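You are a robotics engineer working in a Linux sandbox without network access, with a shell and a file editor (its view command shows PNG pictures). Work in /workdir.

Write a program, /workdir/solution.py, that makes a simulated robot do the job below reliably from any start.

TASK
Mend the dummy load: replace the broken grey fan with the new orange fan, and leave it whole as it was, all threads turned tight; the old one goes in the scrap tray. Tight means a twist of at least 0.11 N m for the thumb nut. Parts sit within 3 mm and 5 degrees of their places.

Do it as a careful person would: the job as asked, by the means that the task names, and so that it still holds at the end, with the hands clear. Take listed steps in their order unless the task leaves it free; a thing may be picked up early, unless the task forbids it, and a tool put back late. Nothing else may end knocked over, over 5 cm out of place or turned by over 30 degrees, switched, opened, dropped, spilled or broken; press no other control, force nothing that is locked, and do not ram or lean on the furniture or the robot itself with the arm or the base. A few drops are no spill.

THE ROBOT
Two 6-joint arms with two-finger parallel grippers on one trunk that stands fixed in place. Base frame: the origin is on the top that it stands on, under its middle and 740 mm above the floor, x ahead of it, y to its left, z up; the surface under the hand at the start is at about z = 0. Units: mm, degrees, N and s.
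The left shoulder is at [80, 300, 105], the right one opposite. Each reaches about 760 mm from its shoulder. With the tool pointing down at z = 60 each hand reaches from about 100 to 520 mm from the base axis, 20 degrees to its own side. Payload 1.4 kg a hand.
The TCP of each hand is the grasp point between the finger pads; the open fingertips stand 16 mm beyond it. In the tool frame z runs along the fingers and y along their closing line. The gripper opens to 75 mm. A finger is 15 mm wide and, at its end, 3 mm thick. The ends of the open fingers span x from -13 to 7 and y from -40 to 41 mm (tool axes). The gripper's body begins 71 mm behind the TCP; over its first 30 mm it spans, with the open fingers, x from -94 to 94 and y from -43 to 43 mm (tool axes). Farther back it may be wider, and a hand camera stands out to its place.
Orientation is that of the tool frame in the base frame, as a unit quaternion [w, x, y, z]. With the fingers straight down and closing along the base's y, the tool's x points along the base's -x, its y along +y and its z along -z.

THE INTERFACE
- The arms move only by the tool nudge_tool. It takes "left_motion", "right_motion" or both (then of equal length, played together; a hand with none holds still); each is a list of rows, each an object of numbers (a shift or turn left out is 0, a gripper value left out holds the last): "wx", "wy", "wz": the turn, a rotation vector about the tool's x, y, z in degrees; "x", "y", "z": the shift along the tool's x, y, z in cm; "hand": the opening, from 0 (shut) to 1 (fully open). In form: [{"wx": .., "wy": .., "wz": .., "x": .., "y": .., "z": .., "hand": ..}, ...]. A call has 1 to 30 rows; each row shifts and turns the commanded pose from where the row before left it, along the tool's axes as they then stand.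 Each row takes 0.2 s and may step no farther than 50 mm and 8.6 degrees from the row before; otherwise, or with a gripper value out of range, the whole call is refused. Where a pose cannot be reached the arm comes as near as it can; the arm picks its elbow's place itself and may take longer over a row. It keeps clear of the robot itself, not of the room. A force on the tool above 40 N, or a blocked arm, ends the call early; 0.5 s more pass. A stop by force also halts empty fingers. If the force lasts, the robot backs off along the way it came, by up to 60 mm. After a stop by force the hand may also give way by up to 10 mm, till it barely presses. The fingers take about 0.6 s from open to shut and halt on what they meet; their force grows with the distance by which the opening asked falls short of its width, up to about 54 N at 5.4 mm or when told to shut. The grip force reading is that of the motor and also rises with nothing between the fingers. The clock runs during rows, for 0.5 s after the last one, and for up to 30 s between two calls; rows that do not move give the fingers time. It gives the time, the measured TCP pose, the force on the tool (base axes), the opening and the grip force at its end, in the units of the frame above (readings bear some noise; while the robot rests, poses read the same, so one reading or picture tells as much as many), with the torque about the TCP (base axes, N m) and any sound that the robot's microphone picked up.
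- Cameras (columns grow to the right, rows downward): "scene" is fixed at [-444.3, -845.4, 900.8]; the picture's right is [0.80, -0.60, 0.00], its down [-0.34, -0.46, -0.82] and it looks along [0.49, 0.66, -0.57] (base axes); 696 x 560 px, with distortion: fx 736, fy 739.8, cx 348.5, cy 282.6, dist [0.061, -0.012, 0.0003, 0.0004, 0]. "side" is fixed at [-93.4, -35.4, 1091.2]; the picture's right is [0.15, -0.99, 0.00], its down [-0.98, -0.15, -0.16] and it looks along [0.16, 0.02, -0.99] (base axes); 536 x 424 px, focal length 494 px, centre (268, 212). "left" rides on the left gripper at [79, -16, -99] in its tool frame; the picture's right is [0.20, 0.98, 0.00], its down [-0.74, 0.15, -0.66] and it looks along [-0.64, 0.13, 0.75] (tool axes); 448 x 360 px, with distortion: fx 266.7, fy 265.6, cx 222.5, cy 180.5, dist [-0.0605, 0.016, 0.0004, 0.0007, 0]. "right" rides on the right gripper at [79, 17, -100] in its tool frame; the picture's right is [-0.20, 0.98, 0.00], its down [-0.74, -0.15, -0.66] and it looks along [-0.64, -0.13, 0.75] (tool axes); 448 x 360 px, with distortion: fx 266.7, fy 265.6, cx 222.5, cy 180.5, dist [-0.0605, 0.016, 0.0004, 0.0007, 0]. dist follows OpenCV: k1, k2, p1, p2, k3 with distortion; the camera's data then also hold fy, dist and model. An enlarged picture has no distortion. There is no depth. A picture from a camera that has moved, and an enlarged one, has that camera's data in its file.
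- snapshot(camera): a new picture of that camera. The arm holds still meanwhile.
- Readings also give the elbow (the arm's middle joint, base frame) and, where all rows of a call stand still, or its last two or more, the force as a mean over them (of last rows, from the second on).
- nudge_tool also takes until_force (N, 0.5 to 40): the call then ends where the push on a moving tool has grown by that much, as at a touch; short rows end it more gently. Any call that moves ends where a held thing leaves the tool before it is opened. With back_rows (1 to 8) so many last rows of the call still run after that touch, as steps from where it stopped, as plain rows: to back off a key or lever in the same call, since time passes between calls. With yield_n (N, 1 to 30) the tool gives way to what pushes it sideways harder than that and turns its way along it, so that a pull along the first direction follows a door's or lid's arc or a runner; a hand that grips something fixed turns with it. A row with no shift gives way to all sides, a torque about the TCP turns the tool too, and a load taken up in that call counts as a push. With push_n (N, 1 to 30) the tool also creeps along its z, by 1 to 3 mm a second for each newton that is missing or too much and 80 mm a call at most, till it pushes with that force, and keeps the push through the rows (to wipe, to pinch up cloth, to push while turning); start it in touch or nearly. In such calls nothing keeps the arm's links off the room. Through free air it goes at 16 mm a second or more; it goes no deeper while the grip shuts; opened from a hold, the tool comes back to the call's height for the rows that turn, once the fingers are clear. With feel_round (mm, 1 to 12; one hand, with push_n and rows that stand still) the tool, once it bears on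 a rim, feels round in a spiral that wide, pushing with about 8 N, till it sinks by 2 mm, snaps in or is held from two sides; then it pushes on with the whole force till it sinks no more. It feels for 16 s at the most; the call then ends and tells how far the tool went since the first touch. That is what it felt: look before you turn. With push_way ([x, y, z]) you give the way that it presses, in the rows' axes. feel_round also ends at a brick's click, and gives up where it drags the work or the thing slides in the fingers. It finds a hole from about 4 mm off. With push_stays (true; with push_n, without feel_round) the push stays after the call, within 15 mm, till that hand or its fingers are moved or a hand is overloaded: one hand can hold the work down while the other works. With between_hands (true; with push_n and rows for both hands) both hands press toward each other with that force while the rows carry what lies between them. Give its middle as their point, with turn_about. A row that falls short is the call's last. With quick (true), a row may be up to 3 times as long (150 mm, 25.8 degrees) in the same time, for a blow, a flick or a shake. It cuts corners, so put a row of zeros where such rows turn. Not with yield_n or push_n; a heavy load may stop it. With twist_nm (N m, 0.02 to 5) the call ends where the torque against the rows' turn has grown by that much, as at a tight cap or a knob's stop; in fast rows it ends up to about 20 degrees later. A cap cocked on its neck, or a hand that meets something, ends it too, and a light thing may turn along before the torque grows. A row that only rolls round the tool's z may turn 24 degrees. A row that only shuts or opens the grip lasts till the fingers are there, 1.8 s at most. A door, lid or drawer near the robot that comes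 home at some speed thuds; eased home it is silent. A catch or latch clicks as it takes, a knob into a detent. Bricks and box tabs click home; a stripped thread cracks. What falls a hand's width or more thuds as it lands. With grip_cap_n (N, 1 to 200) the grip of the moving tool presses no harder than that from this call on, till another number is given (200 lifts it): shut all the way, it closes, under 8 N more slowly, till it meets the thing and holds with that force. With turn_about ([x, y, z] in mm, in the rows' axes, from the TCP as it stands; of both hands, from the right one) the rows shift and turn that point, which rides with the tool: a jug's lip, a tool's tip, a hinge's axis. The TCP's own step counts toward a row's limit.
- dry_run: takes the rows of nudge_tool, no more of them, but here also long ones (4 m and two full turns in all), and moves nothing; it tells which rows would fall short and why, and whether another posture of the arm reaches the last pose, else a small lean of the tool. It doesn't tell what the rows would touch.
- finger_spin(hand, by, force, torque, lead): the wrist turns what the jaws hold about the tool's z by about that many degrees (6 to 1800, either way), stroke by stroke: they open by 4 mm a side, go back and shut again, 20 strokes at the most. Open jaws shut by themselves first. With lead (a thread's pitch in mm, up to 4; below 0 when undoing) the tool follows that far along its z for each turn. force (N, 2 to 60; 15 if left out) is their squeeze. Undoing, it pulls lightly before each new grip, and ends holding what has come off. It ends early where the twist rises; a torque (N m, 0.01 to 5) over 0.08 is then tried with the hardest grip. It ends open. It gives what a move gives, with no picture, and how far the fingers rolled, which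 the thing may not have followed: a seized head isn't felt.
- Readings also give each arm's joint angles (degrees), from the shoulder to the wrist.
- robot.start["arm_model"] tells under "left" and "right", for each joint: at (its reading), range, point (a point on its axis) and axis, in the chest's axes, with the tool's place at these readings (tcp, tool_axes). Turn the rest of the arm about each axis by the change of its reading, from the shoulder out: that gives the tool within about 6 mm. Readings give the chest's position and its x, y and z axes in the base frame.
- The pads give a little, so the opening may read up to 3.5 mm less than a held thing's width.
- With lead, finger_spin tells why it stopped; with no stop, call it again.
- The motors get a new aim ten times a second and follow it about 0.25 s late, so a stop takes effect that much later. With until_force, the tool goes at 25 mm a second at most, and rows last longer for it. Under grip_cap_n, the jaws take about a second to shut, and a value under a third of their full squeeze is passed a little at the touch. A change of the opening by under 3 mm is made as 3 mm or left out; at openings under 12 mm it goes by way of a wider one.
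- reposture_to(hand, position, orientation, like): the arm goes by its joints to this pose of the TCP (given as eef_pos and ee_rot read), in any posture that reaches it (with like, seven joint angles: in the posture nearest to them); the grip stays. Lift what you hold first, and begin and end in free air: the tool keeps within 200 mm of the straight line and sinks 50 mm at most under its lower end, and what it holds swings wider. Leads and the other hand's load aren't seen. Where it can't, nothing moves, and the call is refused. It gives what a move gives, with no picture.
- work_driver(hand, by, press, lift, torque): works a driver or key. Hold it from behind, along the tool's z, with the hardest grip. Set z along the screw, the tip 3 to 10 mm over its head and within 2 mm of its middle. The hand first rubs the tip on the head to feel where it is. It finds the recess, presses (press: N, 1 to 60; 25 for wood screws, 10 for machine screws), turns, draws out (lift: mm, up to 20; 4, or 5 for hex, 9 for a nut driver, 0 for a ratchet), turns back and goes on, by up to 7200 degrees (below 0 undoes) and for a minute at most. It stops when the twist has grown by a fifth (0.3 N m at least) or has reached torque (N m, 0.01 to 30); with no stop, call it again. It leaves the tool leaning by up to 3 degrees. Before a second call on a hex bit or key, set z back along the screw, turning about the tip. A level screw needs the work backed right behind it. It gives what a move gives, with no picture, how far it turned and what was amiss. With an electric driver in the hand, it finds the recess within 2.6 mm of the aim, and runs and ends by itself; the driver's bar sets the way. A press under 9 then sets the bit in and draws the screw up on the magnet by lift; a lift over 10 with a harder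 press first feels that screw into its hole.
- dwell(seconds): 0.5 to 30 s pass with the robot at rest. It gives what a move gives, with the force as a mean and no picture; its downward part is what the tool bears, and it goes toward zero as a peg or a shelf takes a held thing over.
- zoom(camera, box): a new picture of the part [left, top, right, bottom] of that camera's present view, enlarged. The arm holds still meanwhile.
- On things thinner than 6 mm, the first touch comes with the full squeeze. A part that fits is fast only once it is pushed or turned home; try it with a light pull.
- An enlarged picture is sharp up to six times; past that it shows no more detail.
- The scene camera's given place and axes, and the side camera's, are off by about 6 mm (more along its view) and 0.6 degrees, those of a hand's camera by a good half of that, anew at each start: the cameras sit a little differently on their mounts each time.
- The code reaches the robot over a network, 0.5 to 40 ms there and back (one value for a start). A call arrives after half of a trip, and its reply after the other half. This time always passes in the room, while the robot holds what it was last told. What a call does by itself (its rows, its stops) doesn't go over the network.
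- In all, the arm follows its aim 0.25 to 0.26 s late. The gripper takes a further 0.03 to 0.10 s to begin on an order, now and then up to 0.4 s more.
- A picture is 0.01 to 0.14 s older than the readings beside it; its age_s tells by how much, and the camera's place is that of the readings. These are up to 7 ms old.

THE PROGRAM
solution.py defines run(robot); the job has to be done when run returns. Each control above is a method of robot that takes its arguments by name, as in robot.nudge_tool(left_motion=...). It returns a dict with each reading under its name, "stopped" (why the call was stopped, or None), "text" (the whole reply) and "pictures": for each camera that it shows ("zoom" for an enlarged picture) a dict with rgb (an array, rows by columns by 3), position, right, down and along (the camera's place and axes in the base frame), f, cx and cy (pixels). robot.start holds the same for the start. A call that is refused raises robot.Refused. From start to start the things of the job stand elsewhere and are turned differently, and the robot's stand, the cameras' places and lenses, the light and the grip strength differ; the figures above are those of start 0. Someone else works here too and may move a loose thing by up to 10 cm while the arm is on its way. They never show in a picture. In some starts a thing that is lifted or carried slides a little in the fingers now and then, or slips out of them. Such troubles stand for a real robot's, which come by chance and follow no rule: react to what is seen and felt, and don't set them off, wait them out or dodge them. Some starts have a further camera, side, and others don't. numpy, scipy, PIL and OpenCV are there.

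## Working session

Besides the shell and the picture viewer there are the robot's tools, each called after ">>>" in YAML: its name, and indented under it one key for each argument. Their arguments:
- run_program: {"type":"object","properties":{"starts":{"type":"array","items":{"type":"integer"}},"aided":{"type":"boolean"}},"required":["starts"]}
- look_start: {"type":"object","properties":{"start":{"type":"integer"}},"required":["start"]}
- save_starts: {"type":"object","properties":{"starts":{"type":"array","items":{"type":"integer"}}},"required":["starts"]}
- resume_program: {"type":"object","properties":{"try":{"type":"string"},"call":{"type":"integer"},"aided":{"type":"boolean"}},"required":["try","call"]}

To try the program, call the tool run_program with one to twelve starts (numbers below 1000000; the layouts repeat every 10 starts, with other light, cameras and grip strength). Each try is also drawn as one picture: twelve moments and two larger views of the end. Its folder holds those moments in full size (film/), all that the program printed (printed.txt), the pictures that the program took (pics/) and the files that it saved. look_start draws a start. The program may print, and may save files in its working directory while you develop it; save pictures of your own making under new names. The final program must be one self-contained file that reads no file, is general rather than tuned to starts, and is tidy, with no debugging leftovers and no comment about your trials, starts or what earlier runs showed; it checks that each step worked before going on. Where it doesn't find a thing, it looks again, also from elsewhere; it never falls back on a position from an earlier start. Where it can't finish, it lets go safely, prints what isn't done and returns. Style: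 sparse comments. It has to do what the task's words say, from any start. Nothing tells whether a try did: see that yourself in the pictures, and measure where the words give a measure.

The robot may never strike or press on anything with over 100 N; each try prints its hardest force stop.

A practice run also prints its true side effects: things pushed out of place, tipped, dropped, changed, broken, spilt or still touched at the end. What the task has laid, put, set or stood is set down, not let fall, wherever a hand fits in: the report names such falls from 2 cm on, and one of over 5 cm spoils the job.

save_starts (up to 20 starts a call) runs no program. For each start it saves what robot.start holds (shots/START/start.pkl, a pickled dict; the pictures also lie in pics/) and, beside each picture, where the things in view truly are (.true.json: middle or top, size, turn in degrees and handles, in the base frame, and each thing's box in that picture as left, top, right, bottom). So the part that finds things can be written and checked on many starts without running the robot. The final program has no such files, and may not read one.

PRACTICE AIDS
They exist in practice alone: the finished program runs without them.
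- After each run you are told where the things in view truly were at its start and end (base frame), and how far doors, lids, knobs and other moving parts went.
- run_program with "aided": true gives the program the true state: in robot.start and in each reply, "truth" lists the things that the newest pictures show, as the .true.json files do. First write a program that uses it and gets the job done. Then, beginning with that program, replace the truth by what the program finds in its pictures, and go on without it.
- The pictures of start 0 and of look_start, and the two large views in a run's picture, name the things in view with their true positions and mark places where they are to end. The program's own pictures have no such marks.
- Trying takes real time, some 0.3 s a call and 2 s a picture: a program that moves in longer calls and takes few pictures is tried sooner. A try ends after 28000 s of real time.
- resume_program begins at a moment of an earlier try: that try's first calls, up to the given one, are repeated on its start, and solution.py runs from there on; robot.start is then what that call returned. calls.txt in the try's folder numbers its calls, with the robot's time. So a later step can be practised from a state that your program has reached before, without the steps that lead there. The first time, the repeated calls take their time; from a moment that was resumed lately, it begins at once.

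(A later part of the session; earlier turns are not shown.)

```bash
cd /workdir; cat dev/p6_room.py dev/p7_find.py
```

```text
# ---------------------------------------------------------------- the room

VAGUE, KNOWN = (14.0, 6.0), (2.5, 1.5)
# A fallen thing is taken with the hand leaning by TIP, and is let go SHY degrees short of its next rest.
TIP, SHY = 36, 10


class Thing:
    """X: its pose as last seen. seat: its pose on the load, while it is there. home: where it belongs there.
    tint: its telling colour, with the height and radius of that. period: the turn after which it looks the same."""

    def __init__(self, name, model, tint=None, period=360, width=0.0, grasps=(), home=None):
        self.name, self.model, self.tint, self.period, self.width, self.home = name, model, tint, period, width, home
        self.rests, self.holds = [np.eye(4)], [np.array(grasps)]
        self.X = self.seat = self.in_hand = None
        self.doubt, self.alike = VAGUE, ()
        low, high = model.points.min(0), model.points.max(0)
        self.lattice = np.array(list(itertools.product(*np.linspace(low, high, 4).T)))
        self.radius = norm(model.points[:, :2], axis=1).max()
        self.opening = min(width + 15, 75)

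    def grounded(self, R):
        """Its pose, turned by R, with its middle over the origin and its lowest point level with that."""
        X = pose(R=R) @ pose(-self.model.centre)
        return raised(X, -apply(X, self.model.points)[:, 2].min())

    def attitudes(self):
        """The ways in which it may lean on something."""
        tilts = range(0, 166 if len(self.rests) > 1 else 61, 15)
        return [self.grounded(rot(w) @ rot((0, 0, spin))) for tilt in tilts
                for w in circle(0, 0, 0, tilt, int(24 * np.sin(np.radians(tilt))) + 1)
                for spin in range(0, min(self.period, 90), 13)]

    def may_fall(self, tilts):
        """Adds how it rests when it has fallen over by each of these angles, and how it is taken there."""
        for tilt in tilts:
            rest = self.grounded(rot((0, tilt, 0)))
            leans = [(TIP, 0), *itertools.product((0, 25, -25), (0, 180))]
            self.rests.append(rest)
            self.holds.append(np.array([inv(rest) @ pose((0, 0, 6), rot((0, lean, 0))) @ down(0, 0, 0, yaw) @ pose((1, 0, -13))
                                        for lean, yaw in leans]))

    @property
    def fallen(self):
        """Which of its rests it is in; 0 is upright."""
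        loose = self.seat is None and self.X is not None
        return int(np.argmax([rest[2, :3] @ self.X[2, :3] for rest in self.rests])) if loose else 0

    @property
    def rest(self):
        return self.rests[self.fallen]

    @property
    def grasps(self):
        return self.holds[self.fallen]


class Room:
    """Knows what stands where, and how much room that leaves an arm."""

    def __init__(self, arms):
        self.arms = arms
        around = lambda yaws, back=0, z=21: [flat(0, 0, 0, a) @ down(back, 0, z) @ pose(R=rot((0, tilt, 0)))
                                             for a in yaws for tilt in (0, 25, -25)]
        # A fan is taken by its plain sides, or else by its upper rim, above the plug.
        sides = around((90, 270), -3) + around((0, 180), -3, 33.5)
        self.load = Thing("load", load_model(), ("green", 14, 75))
        self.nuts = [Thing("thumb nut", nut_model(), ("brass", 18, 10), 1, 20, around(range(0, 360, 30), 0, 30),
                           flat(*stud, GUARD_TOP)) for stud in STUDS]
        self.guard = Thing("guard", guard_model(), ("white", 7, 28), 90, 46, around(range(0, 360, 30), 0, 23), flat(0, 0, FAN_TOP))
        self.old = Thing("grey fan", fan_model(False), ("black", 18, 30), 360, 60, sides, flat(0, 0, SINK_TOP))
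        self.new = Thing("orange fan", fan_model(True), ("orange", 20, 24), 360, 60, sides, flat(0, 0, SINK_TOP))
        self.tray = Thing("tray", tray_model(), ("red", 18, 68), 180)
        self.leaflet = Thing("leaflet", leaflet_model())
        self.stand = Thing("stand", stand_model([arm.chain.base for arm in arms]))
        self.stand.X, self.stand.doubt = np.eye(4), KNOWN
        self.parts = [*self.nuts, self.guard, self.old, self.new]
        self.things = [self.load, *self.parts, self.tray, self.leaflet, self.stand]
        for thing in (*self.nuts, self.guard, self.old):
            thing.seat = thing.home
        for nut in self.nuts:
            nut.may_fall((76, 90, 180))
        self.leaflet.doubt = (25.0, 6.0)
        self.load.alike, self.old.alike, self.new.alike = (180,), (90, 180, 270), (90, 180, 270)
        self.shunned, self.barred = [], []
        self.table = self.table_colour = None
        self.chance = np.random.default_rng(0)

    def where(self, thing):
        return thing.X if thing.seat is None else None if self.load.X is None else self.load.X @ thing.seat

    def foot(self, thing):
        """The level pose on the ground under a thing, however it lies."""
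        return self.where(thing) @ inv(thing.rest)

    def level(self, thing):
        """The nearest pose in which a loose thing lies squarely on what is under it."""
        foot = self.foot(thing)
        floors = (0, self.floor(thing, foot[:3, 3])) if thing in self.parts else (0,)
        return flat(*foot[:2, 3], min(floors, key=lambda z: abs(z - foot[2, 3] + 2)), yaw_of(foot)) @ thing.rest

    def askew(self, thing):
        e = gap(thing.X, self.level(thing))
        return thing in self.parts and (abs(e[2]) > 4 or norm(e[3:]) > (10 if thing.fallen else 4))

    def neighbours(self, thing, p):
        """The models and poses of what may hide a part of a thing at p."""
        return [(t.model, self.where(t)) for t in self.standing([thing, self.leaflet, self.stand])
                if t.doubt == KNOWN or t.seat is not None if norm(self.where(t)[:2, 3] - p[:2]) < t.radius + thing.radius + 30]

    def behind_leaflet(self, eye, P):
        if self.leaflet.X is None:
            return np.zeros(len(P), bool)
        local = inv(self.leaflet.X)
        return self.leaflet.model.solids[0].crossed(apply(local, eye), apply(local, P), 1.0, -12.0)

    def standing(self, but=()):
        return [t for t in self.things if t not in but and t.in_hand is None and self.where(t) is not None]

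    def assembly(self, but=None):
        """The model of the load with what is on it."""
        model = self.load.model
        for thing in self.parts:
            if thing.seat is not None and thing is not but:
                model = model.plus(thing.model, thing.seat)
        return model

    def distance(self, P, but=(), far=100.0, wary=True):
        """How far points are from the standing things (if wary, less the doubt about these); far at the most."""
        result = np.full(P.shape[:-1], far)
        for thing in self.standing(but):
            local = apply(inv(self.where(thing)), P)
            near = np.all((local > thing.lattice[0] - far) & (local < thing.lattice[-1] + far), -1)
            doubt = wary * ((thing if thing.seat is None else self.load).doubt[0] - KNOWN[0])
            for s in thing.model.solids if near.any() else ():
                d = (local[near] @ s.planes[:, :3].T + s.planes[:, 3]).max(1)
                result[near] = np.minimum(result[near], d - doubt)
        return result

    def clearance(self, arm, Q, width, held=None, but=(), wary=False):
        P, radii = arm.balls(Q, width, held)
        # The farther from the fingertips, the less exactly the hand's place is known.
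        room = (np.minimum(self.distance(P, but, 75.0, wary), P[..., 2]) - radii - 8 * (radii > 15)).min(1)
        room = np.minimum(room, arm.folded(Q))
        return np.minimum(room, self.apart(arm, Q, self.other(arm).joints) - 20) if wary else room

    def other(self, arm):
        return self.arms[1 - self.arms.index(arm)]

    def apart(self, arm, Q, q):
        """How far the arm at each of Q is from the other arm at q."""
        P, radii = arm.balls(Q, 75, arm.held)
        O, sizes = self.other(arm).balls(q[None], 75)
        big = sizes > 8
        return (norm(P[:, :, None] - O[0, big], axis=-1) - radii[:, None] - sizes[big]).min((1, 2))

    def overhang(self, arm, Q):
        """How much farther than at first the arm stands out over the table's edges, where walls may be."""
        P, radii = arm.balls(np.vstack([arm.first, Q]), 75)
        out = (P[..., :2] @ self.table[:, :2].T + self.table[:, 2] + radii[:, None]).max(1)
        return (out[1:] - out[0].clip(0)).max(1).clip(0)

    def merit(self, arm, tools, thing, rise):
        """How well the arm can take or leave the thing at each of the tool poses; -inf where it cannot."""
        flattened = tools.reshape(-1, 4, 4)
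        merit = np.full(len(flattened), -np.inf)
        Q = arm.chain.solve(flattened)
        for T in (T for a, T in self.barred if a is arm):
            Q[norm(gap(flattened, T) / (25, 25, 200, 15, 15, 20), axis=1) < 1] = np.nan
        ok = np.flatnonzero(arm.slack(Q) > 3)
        if len(ok):
            above = arm.chain.solve(raised(flattened[ok], rise), Q[ok])
            slack = np.minimum(arm.slack(Q[ok]), arm.slack(above))
            ok, above, slack = ok[slack > 3], above[slack > 3], slack[slack > 3]
        if len(ok):
            room = np.minimum(self.clearance(arm, Q[ok], thing.opening, but=[thing]),
                              self.clearance(arm, above, thing.opening, but=[thing]))
            P, radii = arm.balls(Q[ok], thing.opening)
            wide = (self.distance(P[:, radii > 8], [thing]) - radii[radii > 8]).min(1)
            value = np.minimum(slack, 15) / 15 + np.minimum(room, 5) / 5 + np.minimum(wide, 30) / 30
            value -= np.abs(Q[ok, 5]) / 300 + (norm(flattened[ok, :2, 3] - arm.chain.base, axis=1) - 330).clip(0) / 100
            value -= 16 * (1 + flattened[ok, 2, 2]) + self.overhang(arm, Q[ok]) / 50 + (45 - arm.folded(Q[ok])).clip(0) / 12
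            fits = (room > (-3 if arm.held is thing and thing.fallen else 0.5)) & (wide > 0)
            merit[ok] = np.where(fits, value, -np.inf)
        return merit.reshape(tools.shape[:-2])

    def floor(self, thing, point):
        """The height of what lies under a point."""
        column = np.c_[np.tile(point[:2], (210, 1)), np.arange(105, 0, -0.5)]
        solid = self.distance(column, [thing, self.leaflet, self.stand], 5.0, False) < 0
        return column[solid.argmax(), 2] if solid.any() else 0.0

    def free_spots(self, thing):
        """Points on the table with room for the thing and the fingers."""
        grid = np.stack(np.meshgrid(np.arange(-100, 600, 20.0), np.arange(-700, 701, 20.0), [10.0]), -1).reshape(-1, 3)
        free = within(self.table, grid, thing.radius + 30)
        for arm in self.arms:
            free &= norm(grid[:, :2] - arm.chain.base, axis=1) > 170
        for p in self.shunned:
            free &= norm(grid[:, :2] - p, axis=1) > 80
        grid = grid[free]
        return grid[self.distance(grid, [thing]) > thing.radius + 25, :2]

    def route(self, arm, T, width):
        """Joint angles that lead to the pose, round or over what is in the way."""
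        A, base = arm.tool, arm.chain.base
        start, goal = arm.joints, arm.chain.solve(T)
        if arm.slack(goal) < 1:
            raise NoWay("a place is out of the arm's reach")

        def via(T, height, reach):
            out = T[:2, 3] - base
            T = shifted(T, (*out * (min(reach / norm(out), 1) - 1), 0))
            Q = arm.chain.solve(np.array([raised(T, z) for z in np.linspace(max(height - T[2, 3], 0), 0, 6)]))
            return list(Q[arm.slack(Q) > 2][:1])

        def anywhere():
            k, r = self.chance.uniform((0, 140), (1, 400))
            b = k * arm.chain.bearing(A[:3, 3]) + (1 - k) * arm.chain.bearing(T[:3, 3]) + self.chance.uniform(-30, 30)
            p = base + r * np.array([np.cos(np.radians(b)), np.sin(np.radians(b))])
            return via(down(*p, 60, b + self.chance.uniform(-110, 110)), self.chance.uniform(90, 165), r)

        def weigh(vias):
            path = [start]
            for q in [*vias, goal]:
                span = np.abs((q - path[-1]) / (4.5, 4, 4, 6, 6, 7)).max()
                if span > 0.1:
                    path += [*np.linspace(path[-1], q, int(span) + 2)[1:], q]
            path = np.array(path + [goal])
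            room = self.clearance(arm, path, max(width, arm.width), arm.held, wary=True)
            tools = arm.chain.forward(path)
            steps = norm(gap(tools[:-1], tools[1:]), axis=1)
            out = self.overhang(arm, path)
            beyond = (out[1:] - out[[0, -1]].max()).clip(0) / 5
            cost = steps @ (1 + (25 - room[1:]).clip(0) ** 2 / 40 + bool(arm.held) * tools[1:, 2, 3] / 100 + beyond)
            way = np.r_[0, np.cumsum(steps)]
            least = np.minimum(room[0] - 1 + way / 15, room[-1] - 1 + (way[-1] - way) / 15).clip(None, 3)
            return cost if np.all(room > least) else np.inf, path[1:]

        low = (arm.held and self.load.X is not None) or norm(gap(A, T)[:2]) < 40
        heights = (0, 90, 115, 140, 160) if low else (140, 160)
        ends = [(via(A, z, 999), via(T, z, 999)) for z in heights]
        options = [weigh(a + via(A, z, r) + via(T, z, r) + b) for z, (a, b) in zip(heights, ends) for r in (999, 290, 200)]
        for k in range(300):
            if np.isfinite([o[0] for o in options]).sum() >= (3 if k else 1):
                break
            a, b = ends[-1 - k % len(ends)]
            options.append(weigh(a + anywhere() + (anywhere() if k % 3 == 2 else []) + b))
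        cost, path = min(options, key=lambda o: o[0])
        if np.isinf(cost):
            raise NoWay("the arm finds no free way")
        return path


# ---------------------------------------------------------------- finding things

def chroma(rgb):
    return rgb / (rgb.sum(-1, keepdims=True) + 1e-6)


def ground(step, z=0.0, x=(-400, 900), y=(-900, 900)):
    return np.stack(np.meshgrid(np.arange(*x, step), np.arange(*y, step), [float(z)]), -1)[:, :, 0]


def within(outline, P, margin=0.0):
    return (P[..., :2] @ outline[:, :2].T + outline[:, 2]).max(-1) < -margin


def sampled(pic, P, image=None):
    """The picture's colours at a grid of points, and which of these it shows."""
    uv = pic.project(P)
    return pic.colours(uv, image), pic.inside(uv) & (unit(P - pic.eye) @ pic.T[:3, 2] > 0.6)


def table_colour(pic, P):
    """The commonest strong colour at the points."""
    rgb, seen = sampled(pic, P)
    rgb = rgb[seen & (rgb.sum(-1) > 90) & (norm(chroma(rgb) - 1 / 3, axis=-1) > 0.05)]
    if len(rgb) < 50:
        return None
    votes = norm(chroma(rgb)[:, None] - chroma(rgb)[::len(rgb) // 50], axis=-1) < 0.025
    return np.median(rgb[votes[:, votes.sum(0).argmax()]], 0)


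def tints(pic, table):
    """Masks of the picture for the colours that tell the things apart."""
    like = lambda colour: norm(chroma(pic.smooth) - chroma(colour), axis=-1) < 0.45 * norm(chroma(colour) - 1 / 3)
    if like(table).mean() > 0.03:
        table = np.median(pic.smooth[like(table)], 0)
    hue, strength, value = np.moveaxis(cv2.cvtColor(pic.smooth, cv2.COLOR_RGB2HSV), -1, 0)
    value = value / table.max()
    coloured = lambda middle, span: (np.abs(wrap(hue - middle)) < span) & (strength > 0.45) & (value > 0.15)
    masks = dict(table=like(table) & (value > 0.2), red=coloured(0, 10), orange=coloured(19, 9),
                 brass=coloured(48, 17), green=coloured(138, 22),
                 white=(strength < 0.22) & (value > 0.85), black=(strength < 0.4) & (value < 0.55))
    return {name: mask.astype(np.float32) for name, mask in masks.items()}


def table_outline(pics, table):
    """The half planes (a, b, c: a x + b y + c < 0) that bound what the pictures show of the table."""
    P = ground(10)
    found = np.zeros(P.shape[:2], bool)
    for pic in pics:
        shown, seen = sampled(pic, P, tints(pic, table)["table"])
        found |= cv2.erode(np.uint8((shown > 0.5) & seen), np.ones((3, 3))) > 0
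    if found.sum() < 100:
        raise Trouble("the table cannot be made out")
    return ConvexHull(P[found][:, :2]).equations


def spots(pic, masks, thing, outline):
    """Places where the picture shows the thing's colour with the table round it: score, x, y; the best first."""
    tint, height, radius = thing.tint
    P = ground(5, height)
    mine, seen = sampled(pic, P, masks[tint])
    table = sampled(pic, P, masks["table"])[0]
    seen &= within(outline, P, -10)

    def mean(image, inner, outer):
        r = 5 * norm(np.mgrid[-30:31, -30:31], axis=0)
        ring = np.float32((r >= inner) & (r <= outer))
        return cv2.filter2D(image * seen, -1, ring / ring.sum())

    score = mean(mine, 0, radius) * (0.1 + mean(table, thing.radius + 5, thing.radius + 35)) * (1 - mean(table, 0, radius))
    size = 2 * int(thing.radius / 5) + 1
    peaks = (score >= cv2.dilate(score, np.ones((size, size)))) & (score > 0.012)
    return sorted(np.c_[score[peaks], P[peaks][:, :2]].tolist(), reverse=True)


def find_leaflet(pics, table, outline):
    """The pose at which the leaflet covers white, and hides the table, in all the pictures; None if there is none."""
    along = np.linspace(-200, 200, 9)
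    pages = np.array([(x, side * 90 * (1 - z / 265), z) for x in along for side in (1, -1) for z in (5, 70, 150, 245)])
    around = np.array([(x, y, 0) for x in along for y in (-112, 112)] + [(x, y, 0) for x in (-225, 225) for y in (-85, -30, 30, 85)])
    masks = [tints(pic, table) for pic in pics]

    def scores(places):
        c, s = np.cos(np.radians(places[:, 2:])), np.sin(np.radians(places[:, 2:]))
        put = lambda P: np.stack([places[:, :1] + c * P[:, 0] - s * P[:, 1], places[:, 1:2] + s * P[:, 0] + c * P[:, 1],
                                  0 * c + P[:, 2]], -1)
        total = np.where(within(outline, put(pages[pages[:, 2] < 10]), -40).all(1), 0, -np.inf)
        ok = np.flatnonzero(total == 0)
        for rows in np.array_split(ok, len(ok) // 20000 + 1) if len(ok) else ():
            inner, outer = put(pages)[rows], put(around)[rows]
            for pic, mask in zip(pics, masks):
                for P, image in ((inner, 0.5 * mask["white"] - 2 * mask["table"]), (outer, 2 * mask["table"] - 0.7)):
                    value, seen = sampled(pic, P, cv2.blur(image, (3, 3)))
                    total[rows] += np.sum(value * seen, 1)
        return total

    grid = lambda *ranges: np.array(list(itertools.product(*(np.arange(*r) for r in ranges))), float)
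    places = grid((-300, 800, 25), (-800, 801, 25), (0, 180, 7.5))
    places = places[within(outline, places, 50)]
    places = places[np.argsort(-scores(places))[:12]]
    places = (places[:, None] + grid((-15, 16, 5), (-15, 16, 5), (-6, 7, 1.5))).reshape(-1, 3)
    total = scores(places)
    x, y, yaw = places[total.argmax()]
    return flat(x, y, 0, yaw) if total.max() > 15 else None


def recognise(pic, model, poses, radius, others=(), lean=0.7):
    """The best fit of the model near any of the poses."""
    spread = [radius, radius, 3.3 + lean, lean, lean, 15]
    fits = []
    for X in sweep(pic, model, poses, radius, others, 8):
        start = min(poses, key=lambda Y: norm(gap(X, Y)[3:]))
        uv = pic.project(apply(X, model.centre))
        X = shifted(start, pic.at_height(uv, apply(start, model.centre)[2]) - apply(start, model.centre))
        fits.append(fit([pic], model, X, spread, (6, 4, 3, 2, 1.5, 1), others))
    return max(fits, key=lambda f: f.share, default=Fit(poses[0]))
```

```bash
cd /workdir; sed -n 1,400p dev/p8_job.py
```

```text
# ---------------------------------------------------------------- the job

CLEAR = 16.0


def turns(x, y, z, step=30):
    return np.array([flat(x, y, z, a) for a in range(0, 360, step)])


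def heading(T):
    """The yaw of a tool that points down."""
    return np.degrees(np.arctan2(-T[0, 1], T[1, 1]))


def outward(arm, bearing, reach, z, roll=0.0):
    b = np.radians(bearing)
    return down(*arm.chain.base + reach * np.array([np.cos(b), np.sin(b)]), z, bearing + roll)


class Job:
    def __init__(self, robot):
        self.robot = robot
        self.arms = [Arm(robot, side) for side in ("left", "right")]
        self.hands = {arm.side: arm for arm in self.arms}
        self.fixed = [camera for camera in robot.start["pictures"] if camera not in self.hands]
        self.room = Room(self.arms)
        self.eyes = Eyes(self.arms)
        self.main = None

    # Finding

    def survey(self):
        room = self.room
        pics = {camera: Picture(data) for camera, data in self.robot.start["pictures"].items()}
        colours = [table_colour(pic, ground(8, 0, (0, 400), (-350, 350))) for pic in pics.values()]
        colours = [colour for colour in colours if colour is not None]
        if not colours:
            raise Trouble("the table cannot be made out")
        room.table_colour = np.median(colours, 0)
        room.table = table_outline([pics[camera] for camera in self.fixed], room.table_colour)
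        room.leaflet.X = find_leaflet(list(pics.values()), room.table_colour, room.table)
        for thing in (room.load, room.tray, room.new):
            self.seek(thing, pics if not any(arm.calibrated for arm in self.arms) else None)

    def photograph(self, camera, view=None, points=None):
        if camera in self.hands:
            return self.hands[camera].picture(points)
        return photograph(self.robot, camera, view, points)

    def seek(self, thing, pics=None):
        """Finds a thing anew: with the cameras as they stand, then with a hand's camera from other places."""
        room = self.room
        last = room.where(thing)
        thing.X = thing.seat = None
        strayed = last is not None and thing in room.parts
        P = ground(20).reshape(-1, 3)
        P = P[within(room.table, P) & (np.min([norm(P[:, :2] - arm.chain.base, axis=1) for arm in self.arms], 0) < 600)]
        near = lambda p, radius: norm(P[:, :2] - p, axis=1) < radius
        chance = 1.0 + (0 * P[:, 0] if last is None else 30 * near(last[:2, 3], 130))
        cameras = [arm.side for arm in self.arms if last is not None and norm(gap(arm.tool, last)[:2]) < 250] + self.fixed
        for attempt in range(10):
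            candidates = []
            for camera, pic in (pics or {camera: self.photograph(camera) for camera in cameras}).items():
                masks = tints(pic, room.table_colour)
                bare, seen = sampled(pic, P[:, None], masks["table"])
                chance[((bare > 0.9) & seen)[:, 0]] *= 0.05
                for other in room.standing([room.load, room.tray, room.leaflet, room.stand]) if thing in room.parts else ():
                    corners = pic.project(apply(room.where(other), other.model.points))
                    cv2.fillConvexPoly(masks[thing.tint[0]], cv2.convexHull(np.int32(corners)), 0)
                trust = 1.0 if camera in self.fixed else 10.0 if self.hands[camera].calibrated else 0.2
                candidates += [(trust * score, x, y, camera, pic) for score, x, y in spots(pic, masks, thing, room.table)
                               if not room.behind_leaflet(pic.eye, [(x, y, thing.tint[1])])[0]][:3]
            finds = []
            for rank, (score, x, y, camera, pic) in enumerate(sorted(candidates, key=lambda c: -c[0])[:3 + 2 * strayed]):
                likely = self.identify(thing, camera, pic, x, y, strayed and camera in self.hands and rank < 2)
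                if camera in self.fixed:
                    chance += 200 * (score + 0.5 * bool(likely)) * near((x, y), 45) / (1 + attempt) ** 2
                # A stray part may lie anyhow; only a hand's camera shows that well enough.
                finds += [] if strayed and camera in self.fixed else likely
                if any(find[0] > (0.7 if thing in room.parts else 0.5) for find in finds):
                    break
            if finds:
                _, thing.X, thing.doubt = max(finds, key=lambda find: find[0])
                if thing is room.load:
                    self.eyes.move_anchor(thing.X, thing.doubt)
                    self.choose_main()
                return
            pics, cameras = None, [self.go_and_see(P, chance).side] + (self.fixed if attempt % 3 == 0 else [])
        raise Trouble(f"the {thing.name} cannot be found")

    def identify(self, thing, camera, view, x, y, anyhow):
        """Takes a closer look at a spot of the thing's colour. Lists how it may lie there: likeness, pose, doubt."""
        room, arm, height = self.room, self.hands.get(camera), thing.tint[1]
        model, finds = room.assembly() if thing is room.load else thing.model, []
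        twins = [room.where(t) for t in room.standing([thing]) if t.name == thing.name]
        for floor in FLOORS if thing in room.parts else (0,):
            p = view.at_height(view.project((x, y, height)), floor + height) - height * UP
            if floor and min(abs(room.floor(thing, p + d) - floor) for d in circle(0, 0, 0, 8, 6)) > 2:
                continue
            corners = [p + d for z in (0, model.points[:, 2].max()) for d in circle(0, 0, z, thing.radius + 30, 8)]
            pic = self.photograph(camera, view, corners)
            radius, others, fits = min(thing.radius + 10, 40), arm.in_the_way() if arm else (), []
            for k, rest in enumerate(thing.rests):
                poses = [flat(*p, a) @ rest for a in (range(0, thing.period, 6) if abs(rest[2, 2]) > 0.9 else range(0, 360, 12))]
                f = recognise(pic, model, poses, radius, others)
                X = f.X @ inv(rest)
                X = turned(X, np.degrees(np.cross(X[:3, 2], UP)), pic.eye) if arm else X
                fits.append((f.share - 0.02 * bool(k), f, flat(*X[:2, 3], floor, yaw_of(X)) @ rest))
            if anyhow and max(likeness for likeness, *_ in fits + finds) < 0.7:
                f = recognise(pic, model, [shifted(X, p) for X in thing.attitudes()], radius - 8, others, 10)
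                f = recognise(pic, model, [f.X @ flat(0, 0, 0, a) for a in (0, *thing.alike)], 8, others, 10)
                fits.append((f.share - 0.08, f, f.X))
            for likeness, f, X in fits:
                say('identify', thing.name, camera, p, likeness, f.count, X[:3, 3], tilt_of(X), yaw_of(X))
                whole = f.count > 0.5 * len(model.edges(f.X, pic.eye))
                if likeness > 0.5 and whole and X[2, 3] > -12 and all(norm(gap(X, twin)[:2]) > 18 for twin in twins):
                    finds.append((likeness, X, (max(VAGUE[0], 0.06 * norm(pic.eye - p)), VAGUE[1]) if arm else VAGUE))
        return finds

    def go_and_see(self, P, chance):
        """Takes a hand to where its camera sees the likeliest of the points."""
        room, views = self.room, []
        for arm in self.arms:
            poses = np.array([outward(arm, b, r, 155, roll) for b in range(-100, 101, 25) for r in (190, 260, 320)
                              for roll in range(-100, 101, 40)])
            Q = arm.chain.solve(poses)
            ok = arm.slack(Q) > 4
            ok[ok] = (room.clearance(arm, Q[ok], arm.width, arm.held, wary=True) > 20) & (room.overhang(arm, Q[ok]) < 15)
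            for T in poses[ok]:
                x, y, z = apply(inv(T @ arm.mount), P).T
                shown = (np.abs(x) < 0.6 * z) & (y > -0.5 * z) & (y < 0.1 * z)
                gain = chance @ (shown / (1 + (z / 450) ** 4)) / (1 + norm(gap(arm.tool, T)) / 500)
                views.append((gain, arm, T, shown))
        for _, arm, T, shown in sorted(views, key=lambda view: -view[0])[:5]:
            try:
                self.travel(arm, T)
            except NoWay:
                continue
            chance[shown] *= 0.3
            return arm
        raise Trouble("no hand can get to a place to look from")

    # Measuring

    def look(self, arm, thing):
        """Measures a thing that stands about where it was last seen."""
        room = self.room
        host = room.load if thing.seat is not None else thing
        alike = () if host.doubt == KNOWN else host.alike
        if host is room.load:
            x, y, yaw = self.eyes.anchor
            X = self.eyes.measure(arm, room.assembly(), flat(x, y, 0, yaw), None, alike, 0.55 if alike else 0.45)
        else:
            guess, play = (thing.X, (4, 8)) if room.askew(thing) else (room.level(thing), (0.6, 8 if thing.fallen else 0.25))
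            others = room.neighbours(thing, guess[:3, 3]) if thing in room.parts else ()
            X = self.eyes.measure(arm, thing.model, guess, thing.doubt, alike, 0.55, *play, others)
        if X is None:
            raise Lost(host)
        host.X, host.doubt = X, KNOWN
        return room.where(thing)

    def in_tray(self, thing):
        p = apply(inv(self.room.tray.X), self.room.where(thing)[:3, 3])
        return np.all(np.abs(p) < (45, 35, 12))

    def on_table(self, thing):
        return thing.in_hand is None and self.room.foot(thing)[2, 3] < 9 and not self.room.askew(thing)

    def look_in_hand(self, arm):
        if not (self.eyes.in_hand(arm) or self.eyes.in_hand(arm, (5, 8))):
            raise Trouble(f"the {arm.held.name} cannot be made out in the fingers")

    def look_on_load(self, arm, thing):
        """Measures how a part sits on the load: shift and turn from where it belongs."""
        room = self.room
        L = self.look(arm, room.load)
        guess = L @ thing.seat
        pic = arm.picture(apply(guess, thing.model.points), 8)
        spread = np.diag(np.square([0.4, 0.4, 3, 0.7, 0.7, 1.5]))
        f = self.eyes.match([pic], thing.model, guess, spread, arm.in_the_way() + [(room.assembly(thing), L)], 0.5)
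        e = gap(thing.home, inv(L) @ f.X)
        if f.share < 0.5 or norm(e[:2]) > 3:
            thing.seat, thing.X = None, guess
            raise Lost(thing)
        thing.seat = thing.home @ (flat(0, 0, np.clip(e[2] - 0.4, 0, THREAD)) if thing in room.nuts else flat(*e[:2], 0, e[5]))
        return e

    # Moving

    def travel(self, arm, T, width=None):
        if not arm.calibrated:
            self.wake(arm)
        other, goal = self.room.other(arm), arm.chain.solve(T)
        if other.tool[1, 3] / other.chain.base[1] < 0.5 or self.room.apart(arm, goal[None], other.joints)[0] < 50:
            self.rest(other, goal)
        try:
            path = self.room.route(arm, T, width or arm.width)
        except NoWay:
            self.room.barred.append((arm, T))
            raise
        self.check(arm, T, arm.follow(path, 2, width=width))

    def slide(self, arm, T, step=10.0):
        self.check(arm, T, arm.go(T, step))

    def check(self, arm, T, stopped):
        if stopped == SHORT:
            self.room.barred.append((arm, T))
            raise NoWay("a place is out of the arm's reach")
        if stopped:
            raise Trouble("the arm met something on its way")

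    def wake(self, arm):
        if arm.tool[2, 3] < 140:
            self.lift(arm, 145 - arm.tool[2, 3])
        arm.calibrate()

    def lift(self, arm, by):
        """Raises the hand by that much, or as far as it goes."""
        poses = np.array([raised(arm.tool, z) for z in np.linspace(by, 0, 8)])
        reached = arm.slack(arm.chain.solve(poses, np.tile(arm.joints, (8, 1)))) > 1
        if reached.any():
            arm.go(poses[reached.argmax()], 12)

    def rest(self, arm, q):
        """Takes the hand up and out of the way of the other arm, which is to stand at q."""
        room, side = self.room, np.sign(arm.chain.base[1])
        poses = np.array([outward(arm, side * b, r, z) for b in range(-50, 31, 10) for r in (180, 240) for z in (155, 125)])
        Q = arm.chain.solve(poses)
        poses, Q = poses[arm.slack(Q) > 3], Q[arm.slack(Q) > 3]
        merit = room.clearance(arm, Q, 75).clip(None, 40) - 5 * room.overhang(arm, Q) + poses[:, :3, 3] @ (0, side / 10, 0.1)
        T = poses[np.argmax(merit + room.apart(arm, Q, q).clip(None, 100) / 2)]
        if norm(gap(arm.tool, T)[:3]) > 20 and arm.follow(room.route(arm, T, arm.width)):
            raise Trouble("the arm met something on its way")

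    def bear_down(self, arm, T):
        """Lowers the tool to about T until what it holds rests on something."""
        for depth in (3, 6, 10, 14):
            self.slide(arm, raised(T, -depth), 4)
            if arm.tool[2, 3] > T[2, 3] - depth + 1.8:
                return
        raise Trouble("there is nothing to set it on")

    # Taking and putting

    def rise(self, X):
        """How far a thing at X is lifted before it is carried off."""
        return max(STUD_TOP + 12 - X[2, 3], 12.0) + 40 * norm(X[2, :2]) if X[2, 3] > 40 else 40.0

    def merits(self, thing, poses):
        """For each arm and each grasp, its merit at the best of the poses; deep grasps are better."""
        tools, rise = poses[:, None] @ thing.grasps, max(self.rise(poses[0]), 35)
        return np.array([self.room.merit(arm, tools, thing, rise).max(0) + 0.5 * (arm is self.main)
                         for arm in self.arms]) - (thing.rest @ thing.grasps)[:, 2, 3] / 20

    def plan(self, thing, goals, loss):
        """An arm and a grasp that serve both where the thing is and at one of the goals; None if that loses too much."""
        here, there = self.merits(thing, self.room.where(thing)[None]), self.merits(thing, goals)
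        i, k = np.unravel_index(np.argmax(here + there), here.shape)
        if here[i, k] + there[i, k] > here.max() + there.max() - loss:
            return self.arms[i], thing.grasps[k]

    def relay(self, thing, goals):
        """Poses on the table where the thing can be put so that a new grasp takes it to one of the goals."""
        room, X = self.room, self.room.where(thing)
        first, second = (merit > merit.max() - 1.5 for merit in (self.merits(thing, X[None]), self.merits(thing, goals)))
        spots = room.free_spots(thing)
        far = sum(np.min([norm(spots - a.chain.base, axis=1) for a, ok in zip(self.arms, oks) if ok.any()]
                         + [np.full(len(spots), 999)], 0).clip(300) ** 2 for oks in (first, second))
        best, most = None, -np.inf
        for x, y in spots[np.argsort(far / 300 + norm(spots - X[:2, 3], axis=1) / 5)[:12]]:
            poses = turns(x, y, 0) @ thing.rest
            there = [room.merit(a, poses[:, None] @ thing.grasps, thing, 40) + (a is self.main) for a in self.arms]
            leave, take = (np.max([np.where(ok, m, -np.inf).max(1) for m, ok in zip(there, oks)], 0)
                           for oks in (first, second))
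            merit = leave + take
            if merit.max() > most + 0.3:
                best, most = poses[merit > merit.max() - 0.3], merit.max()
        if best is None:
            raise Trouble(f"no hand can bring the {thing.name} to its place")
        return best

    def parking(self, thing, arm):
        room, base = self.room, arm.chain.base
        spots = room.free_spots(thing)
        middle = arm.tool[:2, 3] if room.load.X is None else room.load.X[:2, 3]
        cost = norm(spots - middle, axis=1) + 2 * np.abs(norm(spots - base, axis=1) - 240).clip(60)
        # The ground between the arms stays free for handing things on.
        cost += 3 * (430 - norm(spots - base * (1, -1), axis=1)).clip(0, 70) + 3 * (130 - spots[:, 0]).clip(0)
        cost -= 2 * room.distance(np.c_[spots, np.full(len(spots), 10)], [thing]).clip(0, thing.radius + 70)
        grasp = inv(thing.in_hand) if arm.held is thing else thing.grasps[0]
        for least, share in ((1.5, 0.3), (-5, 0)):
            for x, y in spots[np.argsort(cost)[:200]]:
                poses = turns(x, y, 0) @ thing.rest
                if np.mean(room.merit(arm, poses @ grasp, thing, 40) > least) > share:
                    return poses
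        raise Trouble(f"there is no room to put the {thing.name} down")

    def reach_round(self, arm, thing, grasp):
        """Brings the open fingers round the thing; False if it turns out to lie otherwise than thought."""
        room = self.room
        X = room.where(thing)
        self.travel(arm, raised(X @ grasp, max(self.rise(X), 35)), thing.opening)
        if norm(gap(X, self.look(arm, thing)) / (12, 12, 12, 20, 20, 10)) > 1:
            return False
        for height in (24, 0):
            T = raised(room.where(thing) @ grasp, height)
            self.slide(arm, T)
            for _ in range(3):
                T = raised(self.look(arm, thing) @ grasp, height)
                if norm(gap(arm.tool, T) / (1.5, 1.5, 2, 2, 2, 1.5)) < 1:
                    break
                arm.settle(T, (0.8, 0.8, 1.0, 1, 1, 0.8), tries=2)
                if height:
                    break
        if norm(gap(arm.tool, T) / (4, 4, 4, 5, 5, 5)) > 1:
            raise Trouble(f"the fingers do not get round the {thing.name}")
        return True

    def take(self, arm, thing, grasp):
        room = self.room
        if not self.reach_round(arm, thing, grasp):
            return
        tool = arm.tool
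        arm.grip(0, 40)
        if not -4.5 < arm.width - thing.width < 2:
            arm.grip(thing.opening)
            raise Lost(thing if thing.seat is None else room.load)
        if thing.seat is not None and not self.comes_off(arm, 18 if thing is room.old else 8):
            arm.grip(thing.opening)
            raise Trouble(f"the {thing.name} does not come off")
        self.pick_up(arm, thing, tool)

    def free_up(self, thing):
        """Lifts a thing out of a corner with whatever grip there is room for, and lays it on open ground."""
        room, tools = self.room, []
        for yaw in range(0, 360, 10):
            T = down(*apply(thing.X, thing.model.centre) + 11 * UP, yaw)
            across = apply(inv(T) @ thing.X, thing.model.points)[:, 1]
            if np.ptp(across) < thing.opening - 6:
                tools.append(T @ pose((0, (across.max() + across.min()) / 2, 0)))
        merits = [(merit, arm, T) for arm in self.arms if tools for merit, T in zip(room.merit(arm, np.array(tools), thing, 40), tools)]
        merit, arm, T = max(merits, key=lambda m: m[0], default=(-np.inf, None, None))
        if np.isinf(merit):
            raise Trouble(f"no hand gets at the {thing.name}")
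        if self.reach_round(arm, thing, inv(thing.X) @ T):
            T, X = arm.tool, thing.X
            arm.grip(0, 20)
            arm.held, thing.in_hand = thing, inv(T) @ X
            self.slide(arm, raised(T, self.rise(X)), 6)
            T = self.best_goal(arm, self.parking(thing, arm)) @ inv(thing.in_hand)
            self.travel(arm, raised(T, 40))
            self.slide(arm, raised(T, 14))
            self.bear_down(arm, raised(T, 6))
            raise Lost(self.let_go(arm))

    def comes_off(self, arm, most=6):
        """Pulls ever harder, up to about that force (N), and tells if the hand rose freely."""
        T = arm.tool
        for pull in range(5, 18, 3):
            stopped = arm.go(raised(T, pull), 3, still=2)
            force = -arm.reply[arm.side + "_wrist_force"][2]
            say('pull', pull, arm.tool[2, 3] - T[2, 3], arm.reply[arm.side + '_wrist_force'])
            if not stopped and force < 6 and arm.tool[2, 3] > T[2, 3] + 2.5:
                return True
            if stopped or force > most:
                break
        arm.go(T, 5)
        return False

    def pick_up(self, arm, thing, tool):
        """Lifts the thing, which the fingers gripped with the tool at that pose."""
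        X = self.room.where(thing)
        arm.held, thing.seat, thing.in_hand = thing, None, inv(tool) @ X
        thing.in_hand[1, 3] = 0
        self.slide(arm, raised(tool, self.rise(X)), 6)
        try:
            self.look_in_hand(arm)
        except Trouble:
            self.slide(arm, tool, 6)
            raise Lost(self.let_go(arm))

    def best_goal(self, arm, goals):
        thing = arm.held
        merit = self.room.merit(arm, goals @ inv(thing.in_hand), thing, self.rise(goals[0]))
        return goals[merit.argmax()] if np.isfinite(merit.max()) else None

    def let_go(self, arm):
        arm.resync()
        thing = arm.release()
        arm.grip(thing.opening)
        return thing

    def bare(self, arm, thing, X):
        """Whether the hand's camera shows nothing but table where the thing is to stand."""
        P = np.vstack([circle(*X[:2, 3], 0, r, 16) for r in np.linspace(3, thing.radius + 10, 4)])
        pic = arm.picture()
        table, seen = (a[:, 0] for a in sampled(pic, P[:, None], tints(pic, self.room.table_colour)["table"]))
```

```bash
cd /workdir; sed -n 400,800p dev/p8_job.py
```

```text
        table, seen = (a[:, 0] for a in sampled(pic, P[:, None], tints(pic, self.room.table_colour)["table"]))
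        standing = [(t.model, self.room.where(t)) for t in self.room.standing([self.room.stand])]
        for model, Y in arm.in_the_way() + standing:
            for s in model.solids:
                seen &= ~s.crossed(apply(inv(Y), pic.eye), apply(inv(Y), P), 1.0, 4.0)
        say('bare', seen.sum(), np.sum(seen & (table < 0.5)))
        return np.sum(seen & (table < 0.5)) < 3 + 0.1 * seen.sum()

    def set_down(self, arm, goals, tray=None):
        room, thing = self.room, arm.held
        goal = self.best_goal(arm, goals)
        if goal is None:
            raise Trouble(f"the {thing.name} cannot be put there as it is held")
        self.travel(arm, raised(goal @ inv(thing.in_hand), self.rise(goal)))
        self.look_in_hand(arm)
        if tray:
            before = tray.X
            goal = self.look(arm, tray) @ inv(before) @ goal
        elif not self.bare(arm, thing, goal):
            room.shunned.append(goal[:2, 3])
            raise Trouble("something lies in the way")
        T = goal @ inv(thing.in_hand)
        self.slide(arm, raised(T, 8))
        self.bear_down(arm, T)
        self.let_go(arm)
        self.slide(arm, raised(arm.tool, 35), 12)
        thing.X, thing.doubt = room.level(thing), KNOWN
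        if arm.tool[2, 2] < -0.8:
            self.look(arm, thing)

    def holder(self, thing):
        return next((arm for arm in self.arms if arm.held is thing), None)

    def bring(self, thing, goals):
        """Gets the thing, upright, into a hand that can put it at one of the goals()."""
        for _ in thing.rests:
            if thing.fallen:
                self.tip_up(thing)
        return self.fetch(thing, goals, 4)

    def tip_up(self, thing):
        """Turns a fallen thing upright; one that is upside down, onto its side."""
        inverted = thing.rest[2, 2] < -0.9
        if inverted and not self.holder(thing):
            spins = thing.X @ turns(0, 0, 0)
            merits = [self.merits(thing, X[None]).max(0) for X in spins]
            thing.X = spins[np.argmax([max(merit[0] + 10, merit.max()) for merit in merits])]
        spots = self.room.free_spots(thing)
        reach = np.min([norm(spots - arm.chain.base, axis=1) for arm in self.arms], 0)
        cost = norm(spots - thing.X[:2, 3], axis=1) + 3 * np.abs(reach - 280).clip(40)
        goals = np.vstack([turns(x, y, 0) for x, y in spots[np.argsort(cost)[:60:4]]])
        goals = goals @ pose(R=rot((0, SHY, 0))) @ thing.rests[thing.fallen - 1 if inverted else 0]
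        self.set_down(self.fetch(thing, lambda: goals, 7), goals)

    def fetch(self, thing, goals, loss):
        """Gets the thing into a hand that can put it at one of the goals(), regrasping on the table if need be."""
        relays = 0
        for _ in range(8):
            arm = self.holder(thing)
            if arm and self.best_goal(arm, goals()) is not None:
                return arm
            if arm:
                self.set_down(arm, self.parking(thing, arm))
            elif thing.seat is None and np.isinf(self.merits(thing, thing.X[None]).max()):
                self.free_up(thing)
            elif plan := self.plan(thing, goals(), loss if relays < 2 else np.inf):
                self.take(plan[0], thing, plan[1])
            else:
                between = self.relay(thing, goals())
                arm, grasp = self.plan(thing, between, np.inf)
                self.take(arm, thing, grasp)
                if arm.held:
                    relays += 1
                    self.set_down(arm, between)
        raise Trouble(f"the {thing.name} could not be taken")

    def park(self, thing):
        if not self.on_table(thing):
            goals = self.parking(thing, self.holder(thing) or self.main)
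            self.set_down(self.bring(thing, lambda: goals), goals)

    def scrap(self, thing):
        tray = self.room.tray
        places = np.vstack([turns(x, y, TRAY_FLOOR) for x, y in ((0, 0), (18, 0), (-18, 0), (0, 12), (0, -12))])
        places = np.array([X for X in places if np.all(np.abs(apply(X, thing.lattice)[:, :2]) < (60, 50))])
        if self.holder(thing) or not self.in_tray(thing):
            arm = self.bring(thing, lambda: tray.X @ places)
            self.set_down(arm, tray.X @ places, tray)
        if not self.in_tray(thing):
            raise Trouble(f"the {thing.name} is not in the tray")

    # The studs

    def mount(self, thing):
        room, nut = self.room, thing in self.room.nuts
        places = thing.home @ (turns(0, 0, THREAD) if nut else np.eye(4)[None])
        arm = self.bring(thing, lambda: room.load.X @ places)
        merit = room.merit(arm, room.load.X @ places @ inv(thing.in_hand), thing, self.rise(places[0]))
        # A nut is set on with the wrist wound back, so that its first stroke is a long one.
        stroke = np.cumprod([np.isfinite(np.roll(merit, k)) for k in range(min(len(merit), 7))], 0).sum(0)
        place = places[np.argmax(merit + stroke)]
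        entry = STUD_TOP - place[2, 3]
        for attempt in range(5):
            self.travel(arm, self.holding(arm, place, entry + 14))
            self.line_up(arm, place, entry + 3)
            self.slide(arm, self.holding(arm, place, entry - 4), 2)
            self.look_in_hand(arm)
            e = self.off(arm, place)
            say('lowered', e, entry, arm.reply[arm.side + '_wrist_force'], brief())
            if norm(e[:2]) < 2.5 and (self.start_thread(arm, place) if nut else e[2] < entry - 1.3 and self.seat(arm, place)):
                break
            self.slide(arm, raised(arm.tool, entry + 6 - self.off(arm, place)[2]), 4)
        else:
            raise Trouble(f"the {thing.name} does not go onto the studs")
        self.let_go(arm)
        thing.seat = raised(thing.home, (THREAD - 0.3) * nut)
        if not nut or arm is not self.main:
            self.slide(arm, raised(arm.tool, 25), 8)
            e = self.look_on_load(arm, thing)
            say('mounted', e, brief())

    def holding(self, arm, place, height):
        """The tool's pose that holds the thing that high over a place on the load."""
        return self.room.load.X @ raised(place, height) @ inv(arm.held.in_hand)

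    def off(self, arm, place):
        """Measures the shift and turn of the held thing from a place on the load."""
        return gap(place, inv(self.look(arm, self.room.load)) @ arm.tool @ arm.held.in_hand)

    def line_up(self, arm, place, height):
        self.look_in_hand(arm)
        if norm(self.off(arm, place)[:2]) > 20:
            raise Lost(self.room.load)
        self.slide(arm, self.holding(arm, place, height + 3), 14)
        self.look(arm, self.room.load)
        for _ in range(5):
            arm.settle(self.holding(arm, place, height), point=arm.held.in_hand[:3, 3], tries=3)
            e = self.off(arm, place)
            say('aligned', e)
            if norm(e[:2]) < 0.7 and abs(e[5]) < 0.8:
                return

    def seat(self, arm, place):
        """Lowers a part along the studs and presses it home."""
        self.slide(arm, self.holding(arm, place, -3), 5)
        for force in (8, 15, 22) if arm.held is self.room.new else (0, 8):
            if force:
                arm.nudge([{"x": 0.0}] * 10, push_n=force, push_way=(-arm.tool[2, :3]).tolist())
            self.look_in_hand(arm)
            e = self.off(arm, place)
            say('pushed', force, e, arm.reply[arm.side + '_wrist_force'], brief())
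            if e[2] < 1.2:
                return True
        return False

    def start_thread(self, arm, place):
        """Gives the nut a first stroke, and tells by a light pull whether the thread has taken."""
        arm.grip(0, 20)
        poses = np.array([self.holding(arm, place @ flat(0, 0, 0, -a), -2) for a in range(0, 204, 7)])
        arm.follow(list(itertools.takewhile(lambda q: arm.slack(q) > 3, arm.chain.solve(poses))), 2, twist_nm=0.15)
        say('started', arm.reply[arm.side + '_wrist_force'], brief())
        return not self.comes_off(arm)

    def over(self, nut, yaw, lift=0.0):
        """The tool's pose for turning the nut."""
        return self.room.load.X @ down(*nut.home[:2, 3], GUARD_TOP + 34 + lift, yaw)

    def roll_range(self, arm, nut):
        """The least and the greatest yaw, in the load's frame, between which the hand can roll on the nut."""
        room = self.room
        middle = arm.chain.bearing((room.load.X @ nut.home)[:3, 3]) - yaw_of(room.load.X)
        yaws = middle + np.arange(-128, 129, 4)
        Q, above = (arm.chain.solve(np.array([self.over(nut, yaw, lift) for yaw in yaws])) for lift in (0, CLEAR))
        ok = (arm.slack(Q) > 3) & (arm.slack(above) > 3)
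        ok[ok] = room.clearance(arm, Q[ok], nut.opening, but=[room.load, *room.parts]) > 15
        runs = [list(run) for good, run in itertools.groupby(range(len(ok)), ok.__getitem__) if good]
        run = max(runs, key=len, default=[0])
        return yaws[run[0]], yaws[run[-1]]

    def arc(self, nut, start, end, lift):
        return [self.over(nut, yaw, lift) for yaw in np.linspace(start, end, int(abs(end - start) / 22) + 2)[1:]]

    def roll(self, arm, poses, **options):
        return arm.follow(arm.chain.solve(np.array(poses)), quick=True, **options)

    def yaw_between(self, arm, low, high):
        middle = (low + high) / 2
        return middle + wrap(heading(arm.tool) - yaw_of(self.room.load.X) - middle)

    def reach_nut(self, nut):
        """Brings the open fingers over the nut; gives the range to roll in and the present yaw."""
        arm = self.main
        T = self.over(nut, 0)
        if norm(gap(arm.tool, T)[:2]) > 5 or arm.tool[2, 3] > T[2, 3] + CLEAR + 5 or arm.tool[2, 2] > -0.99:
            middle = lambda height: self.over(nut, np.mean(self.roll_range(arm, nut)), height)
            for _ in range(4):
                self.travel(arm, middle(28), nut.opening)
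                self.look(arm, nut)
                if norm(gap(arm.tool, middle(28))[:2]) < 20:
                    break
            self.slide(arm, middle(CLEAR))
            self.look(arm, nut)
        low, high = self.roll_range(arm, nut)
        if high - low < 60:
            raise Trouble("the hand has no room to turn a thumb nut")
        return low, high, self.yaw_between(arm, low, high)

    def regrip(self, arm, nut, start, end, force, look):
        """Rolls the open fingers back above the nut, lowers them round its head and shuts them."""
        poses = [self.over(nut, start, CLEAR), *self.arc(nut, start, end, CLEAR)]
        poses += [self.over(nut, end, lift) for lift in (CLEAR, CLEAR / 2, 0)]
        if self.roll(arm, poses, still=2) or norm(gap(arm.tool, poses[-1])[:3]) > 7:
            raise Trouble("the fingers do not get round a thumb nut")
        if look:
            e = self.look_on_load(arm, nut)
            say('nut', e, gap(arm.tool, self.over(nut, end)))
        # The fingertips have to stay clear of the guard's dome.
        arm.settle(self.over(nut, end), (3.5, 3.5, 1.4, 3, 3, 5), tries=3)
        say('grip', gap(arm.tool, self.over(nut, end)))
        arm.grip(0, force)
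        if not -4.5 < arm.width - nut.width < 2:
            arm.grip(nut.opening)
            raise Lost(self.room.load)

    def unscrew(self, nut):
        """Turns the nut till it is off the thread, and lifts it."""
        arm = self.main
        low, high, yaw = self.reach_nut(nut)
        for stroke in range(25):
            self.regrip(arm, nut, yaw, low, 30 if stroke else 200, stroke % 3 == 0)
            if self.roll(arm, self.arc(nut, low, high, 0.5), still=2, twist_nm=0.3 if stroke else 0.5):
                arm.grip(nut.opening)
                raise Trouble("a thumb nut does not turn")
            nut.seat = raised(nut.home, min(nut.seat[2, 3] - GUARD_TOP + PITCH * (high - low) / 360, THREAD))
            yaw, tool = high, arm.tool
            if nut.seat[2, 3] > GUARD_TOP + THREAD - 0.6 and self.comes_off(arm):
                return self.pick_up(arm, nut, tool)
            arm.grip(nut.opening)
        raise Trouble("a thumb nut does not come off")

    def twist(self, arm):
        """The twist that the fingers put on the nut, less the wrist's own friction."""
        readings = [arm.reply] + [arm.note(self.robot.dwell(seconds=0.5)) for _ in range(2)]
        return np.mean([r[arm.side + "_moment"][2] for r in readings]) - 0.06

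    def tighten(self, arm, nut, yaw, low):
        """Turns on in small steps while the twist grows; tells whether it has got high enough."""
        arm.resync()
        arm.grip(0, 200)
        for step in range(15):
            if yaw < low + 4:
                return False
            yaw -= 4
            arm.follow(arm.chain.solve(np.array([self.over(nut, yaw + a) for a in (2, 0)])))
            twist = self.twist(arm)
            say('twist', yaw - low, twist, (arm.aim - arm.q)[5])
            if twist > TWIST or (step > 3 and twist < 0.05):
                return twist > TWIST
        return False

    def screw(self, nut):
        """Turns the nut till it is tight, as felt twice with the wrist at different rolls."""
        arm = self.main
        low, high, yaw = self.reach_nut(nut)
        tight = 0
        for stroke in range(30):
            start = high if not tight or yaw < (low + high) / 2 else (low + yaw) / 2
            self.regrip(arm, nut, yaw, start, 20, stroke % 3 == 0)
            stopped = tight or self.roll(arm, self.arc(nut, start, low, -0.5), twist_nm=0.12)
            tight = tight + 1 if stopped and self.tighten(arm, nut, self.yaw_between(arm, low, high), low) else 0
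            if stopped:
                arm.resync()
            arm.grip(nut.opening)
            yaw = self.yaw_between(arm, low, high)
            nut.seat = raised(nut.home, max(nut.seat[2, 3] - GUARD_TOP - PITCH * (start - yaw) / 360, 0))
            if tight == 2:
                self.slide(arm, raised(arm.tool, 20), 12)
                e = self.look_on_load(arm, nut)
                say('tight', e, brief())
                if e[2] < 3.3:
                    return
                self.unscrew(nut)
                raise Trouble("a thumb nut has jammed on its way down")
        raise Trouble("a thumb nut does not get tight")

    def choose_main(self):
        spans = [min(np.ptp(self.roll_range(arm, nut)) for nut in self.room.nuts)
                 - norm(self.room.load.X[:2, 3] - arm.chain.base) / 5 for arm in self.arms]
        self.main = self.arms[int(np.argmax(spans))]

    # The steps

    def take_off(self, nut):
        if nut.seat is not None:
            self.unscrew(nut)
        self.park(nut)

    def put_on(self, thing):
        if thing.seat is None:
            self.mount(thing)
        if thing in self.room.nuts:
            self.screw(thing)

    def steps(self):
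        room = self.room
        return [("find the things", self.survey),
                *((f"take off thumb nut {i + 1}", self.take_off, nut) for i, nut in enumerate(room.nuts)),
                ("take off the guard", self.park, room.guard),
                ("put the grey fan in the tray", self.scrap, room.old),
                ("fit the orange fan", self.put_on, room.new),
                ("fit the guard", self.put_on, room.guard),
                *((f"fit and tighten thumb nut {i + 1}", self.put_on, nut) for i, nut in enumerate(room.nuts))]

    def back_off(self):
        for arm in self.arms:
            if arm.calibrated and arm.tool[2, 3] < 135:
                if not arm.held and 10 < arm.width < 65:
                    arm.grip(arm.width + 10)
                self.lift(arm, min(35, 140 - arm.tool[2, 3]))

    def recover(self, thing):
        room, arm = self.room, self.main
        if thing.home is not None and thing.X is not None and room.load.X is not None:
            if norm(gap(room.load.X @ thing.home, thing.X)[:2]) < 12:
                arm = min(self.arms, key=lambda a: norm(gap(a.tool, thing.X)[:3]))
                thing.seat = raised(thing.home, THREAD * (thing in room.nuts))
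                try:
                    self.look_on_load(arm, thing)
                    return
                except Lost as lost:
                    if lost.thing is room.load:
                        thing.seat = None
        self.seek(thing)

    def insist(self, step, *things):
        lost = None
        for attempt in range(7):
            try:
                if attempt:
                    self.back_off()
                if lost:
                    self.recover(lost)
                    lost = None
                return step(*things)
            except (Trouble, self.robot.Refused) as trouble:
                say('TROUBLE', repr(trouble), traceback.format_exc(limit=-3), brief())
                if attempt == 6:
                    raise
                lost = getattr(trouble, "thing", lost)

    def withdraw(self, arm):
        """Puts down what the hand still holds, and takes it away from the work."""
        if arm.held:
            self.set_down(arm, self.parking(arm.held, arm))
        if arm.calibrated:
            self.back_off()
            self.rest(arm, self.room.other(arm).joints)

    def do(self):
        steps = self.steps()
        try:
            while steps:
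                self.insist(*steps[0][1:])
                say('done', steps[0][0], brief()); checkpoint(self, str(len(self.steps()) - len(steps)))
                steps.pop(0)
            print("Done: the orange fan is in, the guard and the nuts are back on, the grey fan is in the tray.")
        except Exception as trouble:
            say('FAILED', traceback.format_exc(limit=-3))
            print(f"Stopped, as {trouble}. Not done:", ", ".join(step[0] for step in steps) + ".")
        for arm in self.arms:
            try:
                self.insist(self.withdraw, arm)
            except Exception as trouble:
                print(f"The {arm.side} hand stays where it is, as {trouble}.")


def run(robot):
    Job(robot).do()
```

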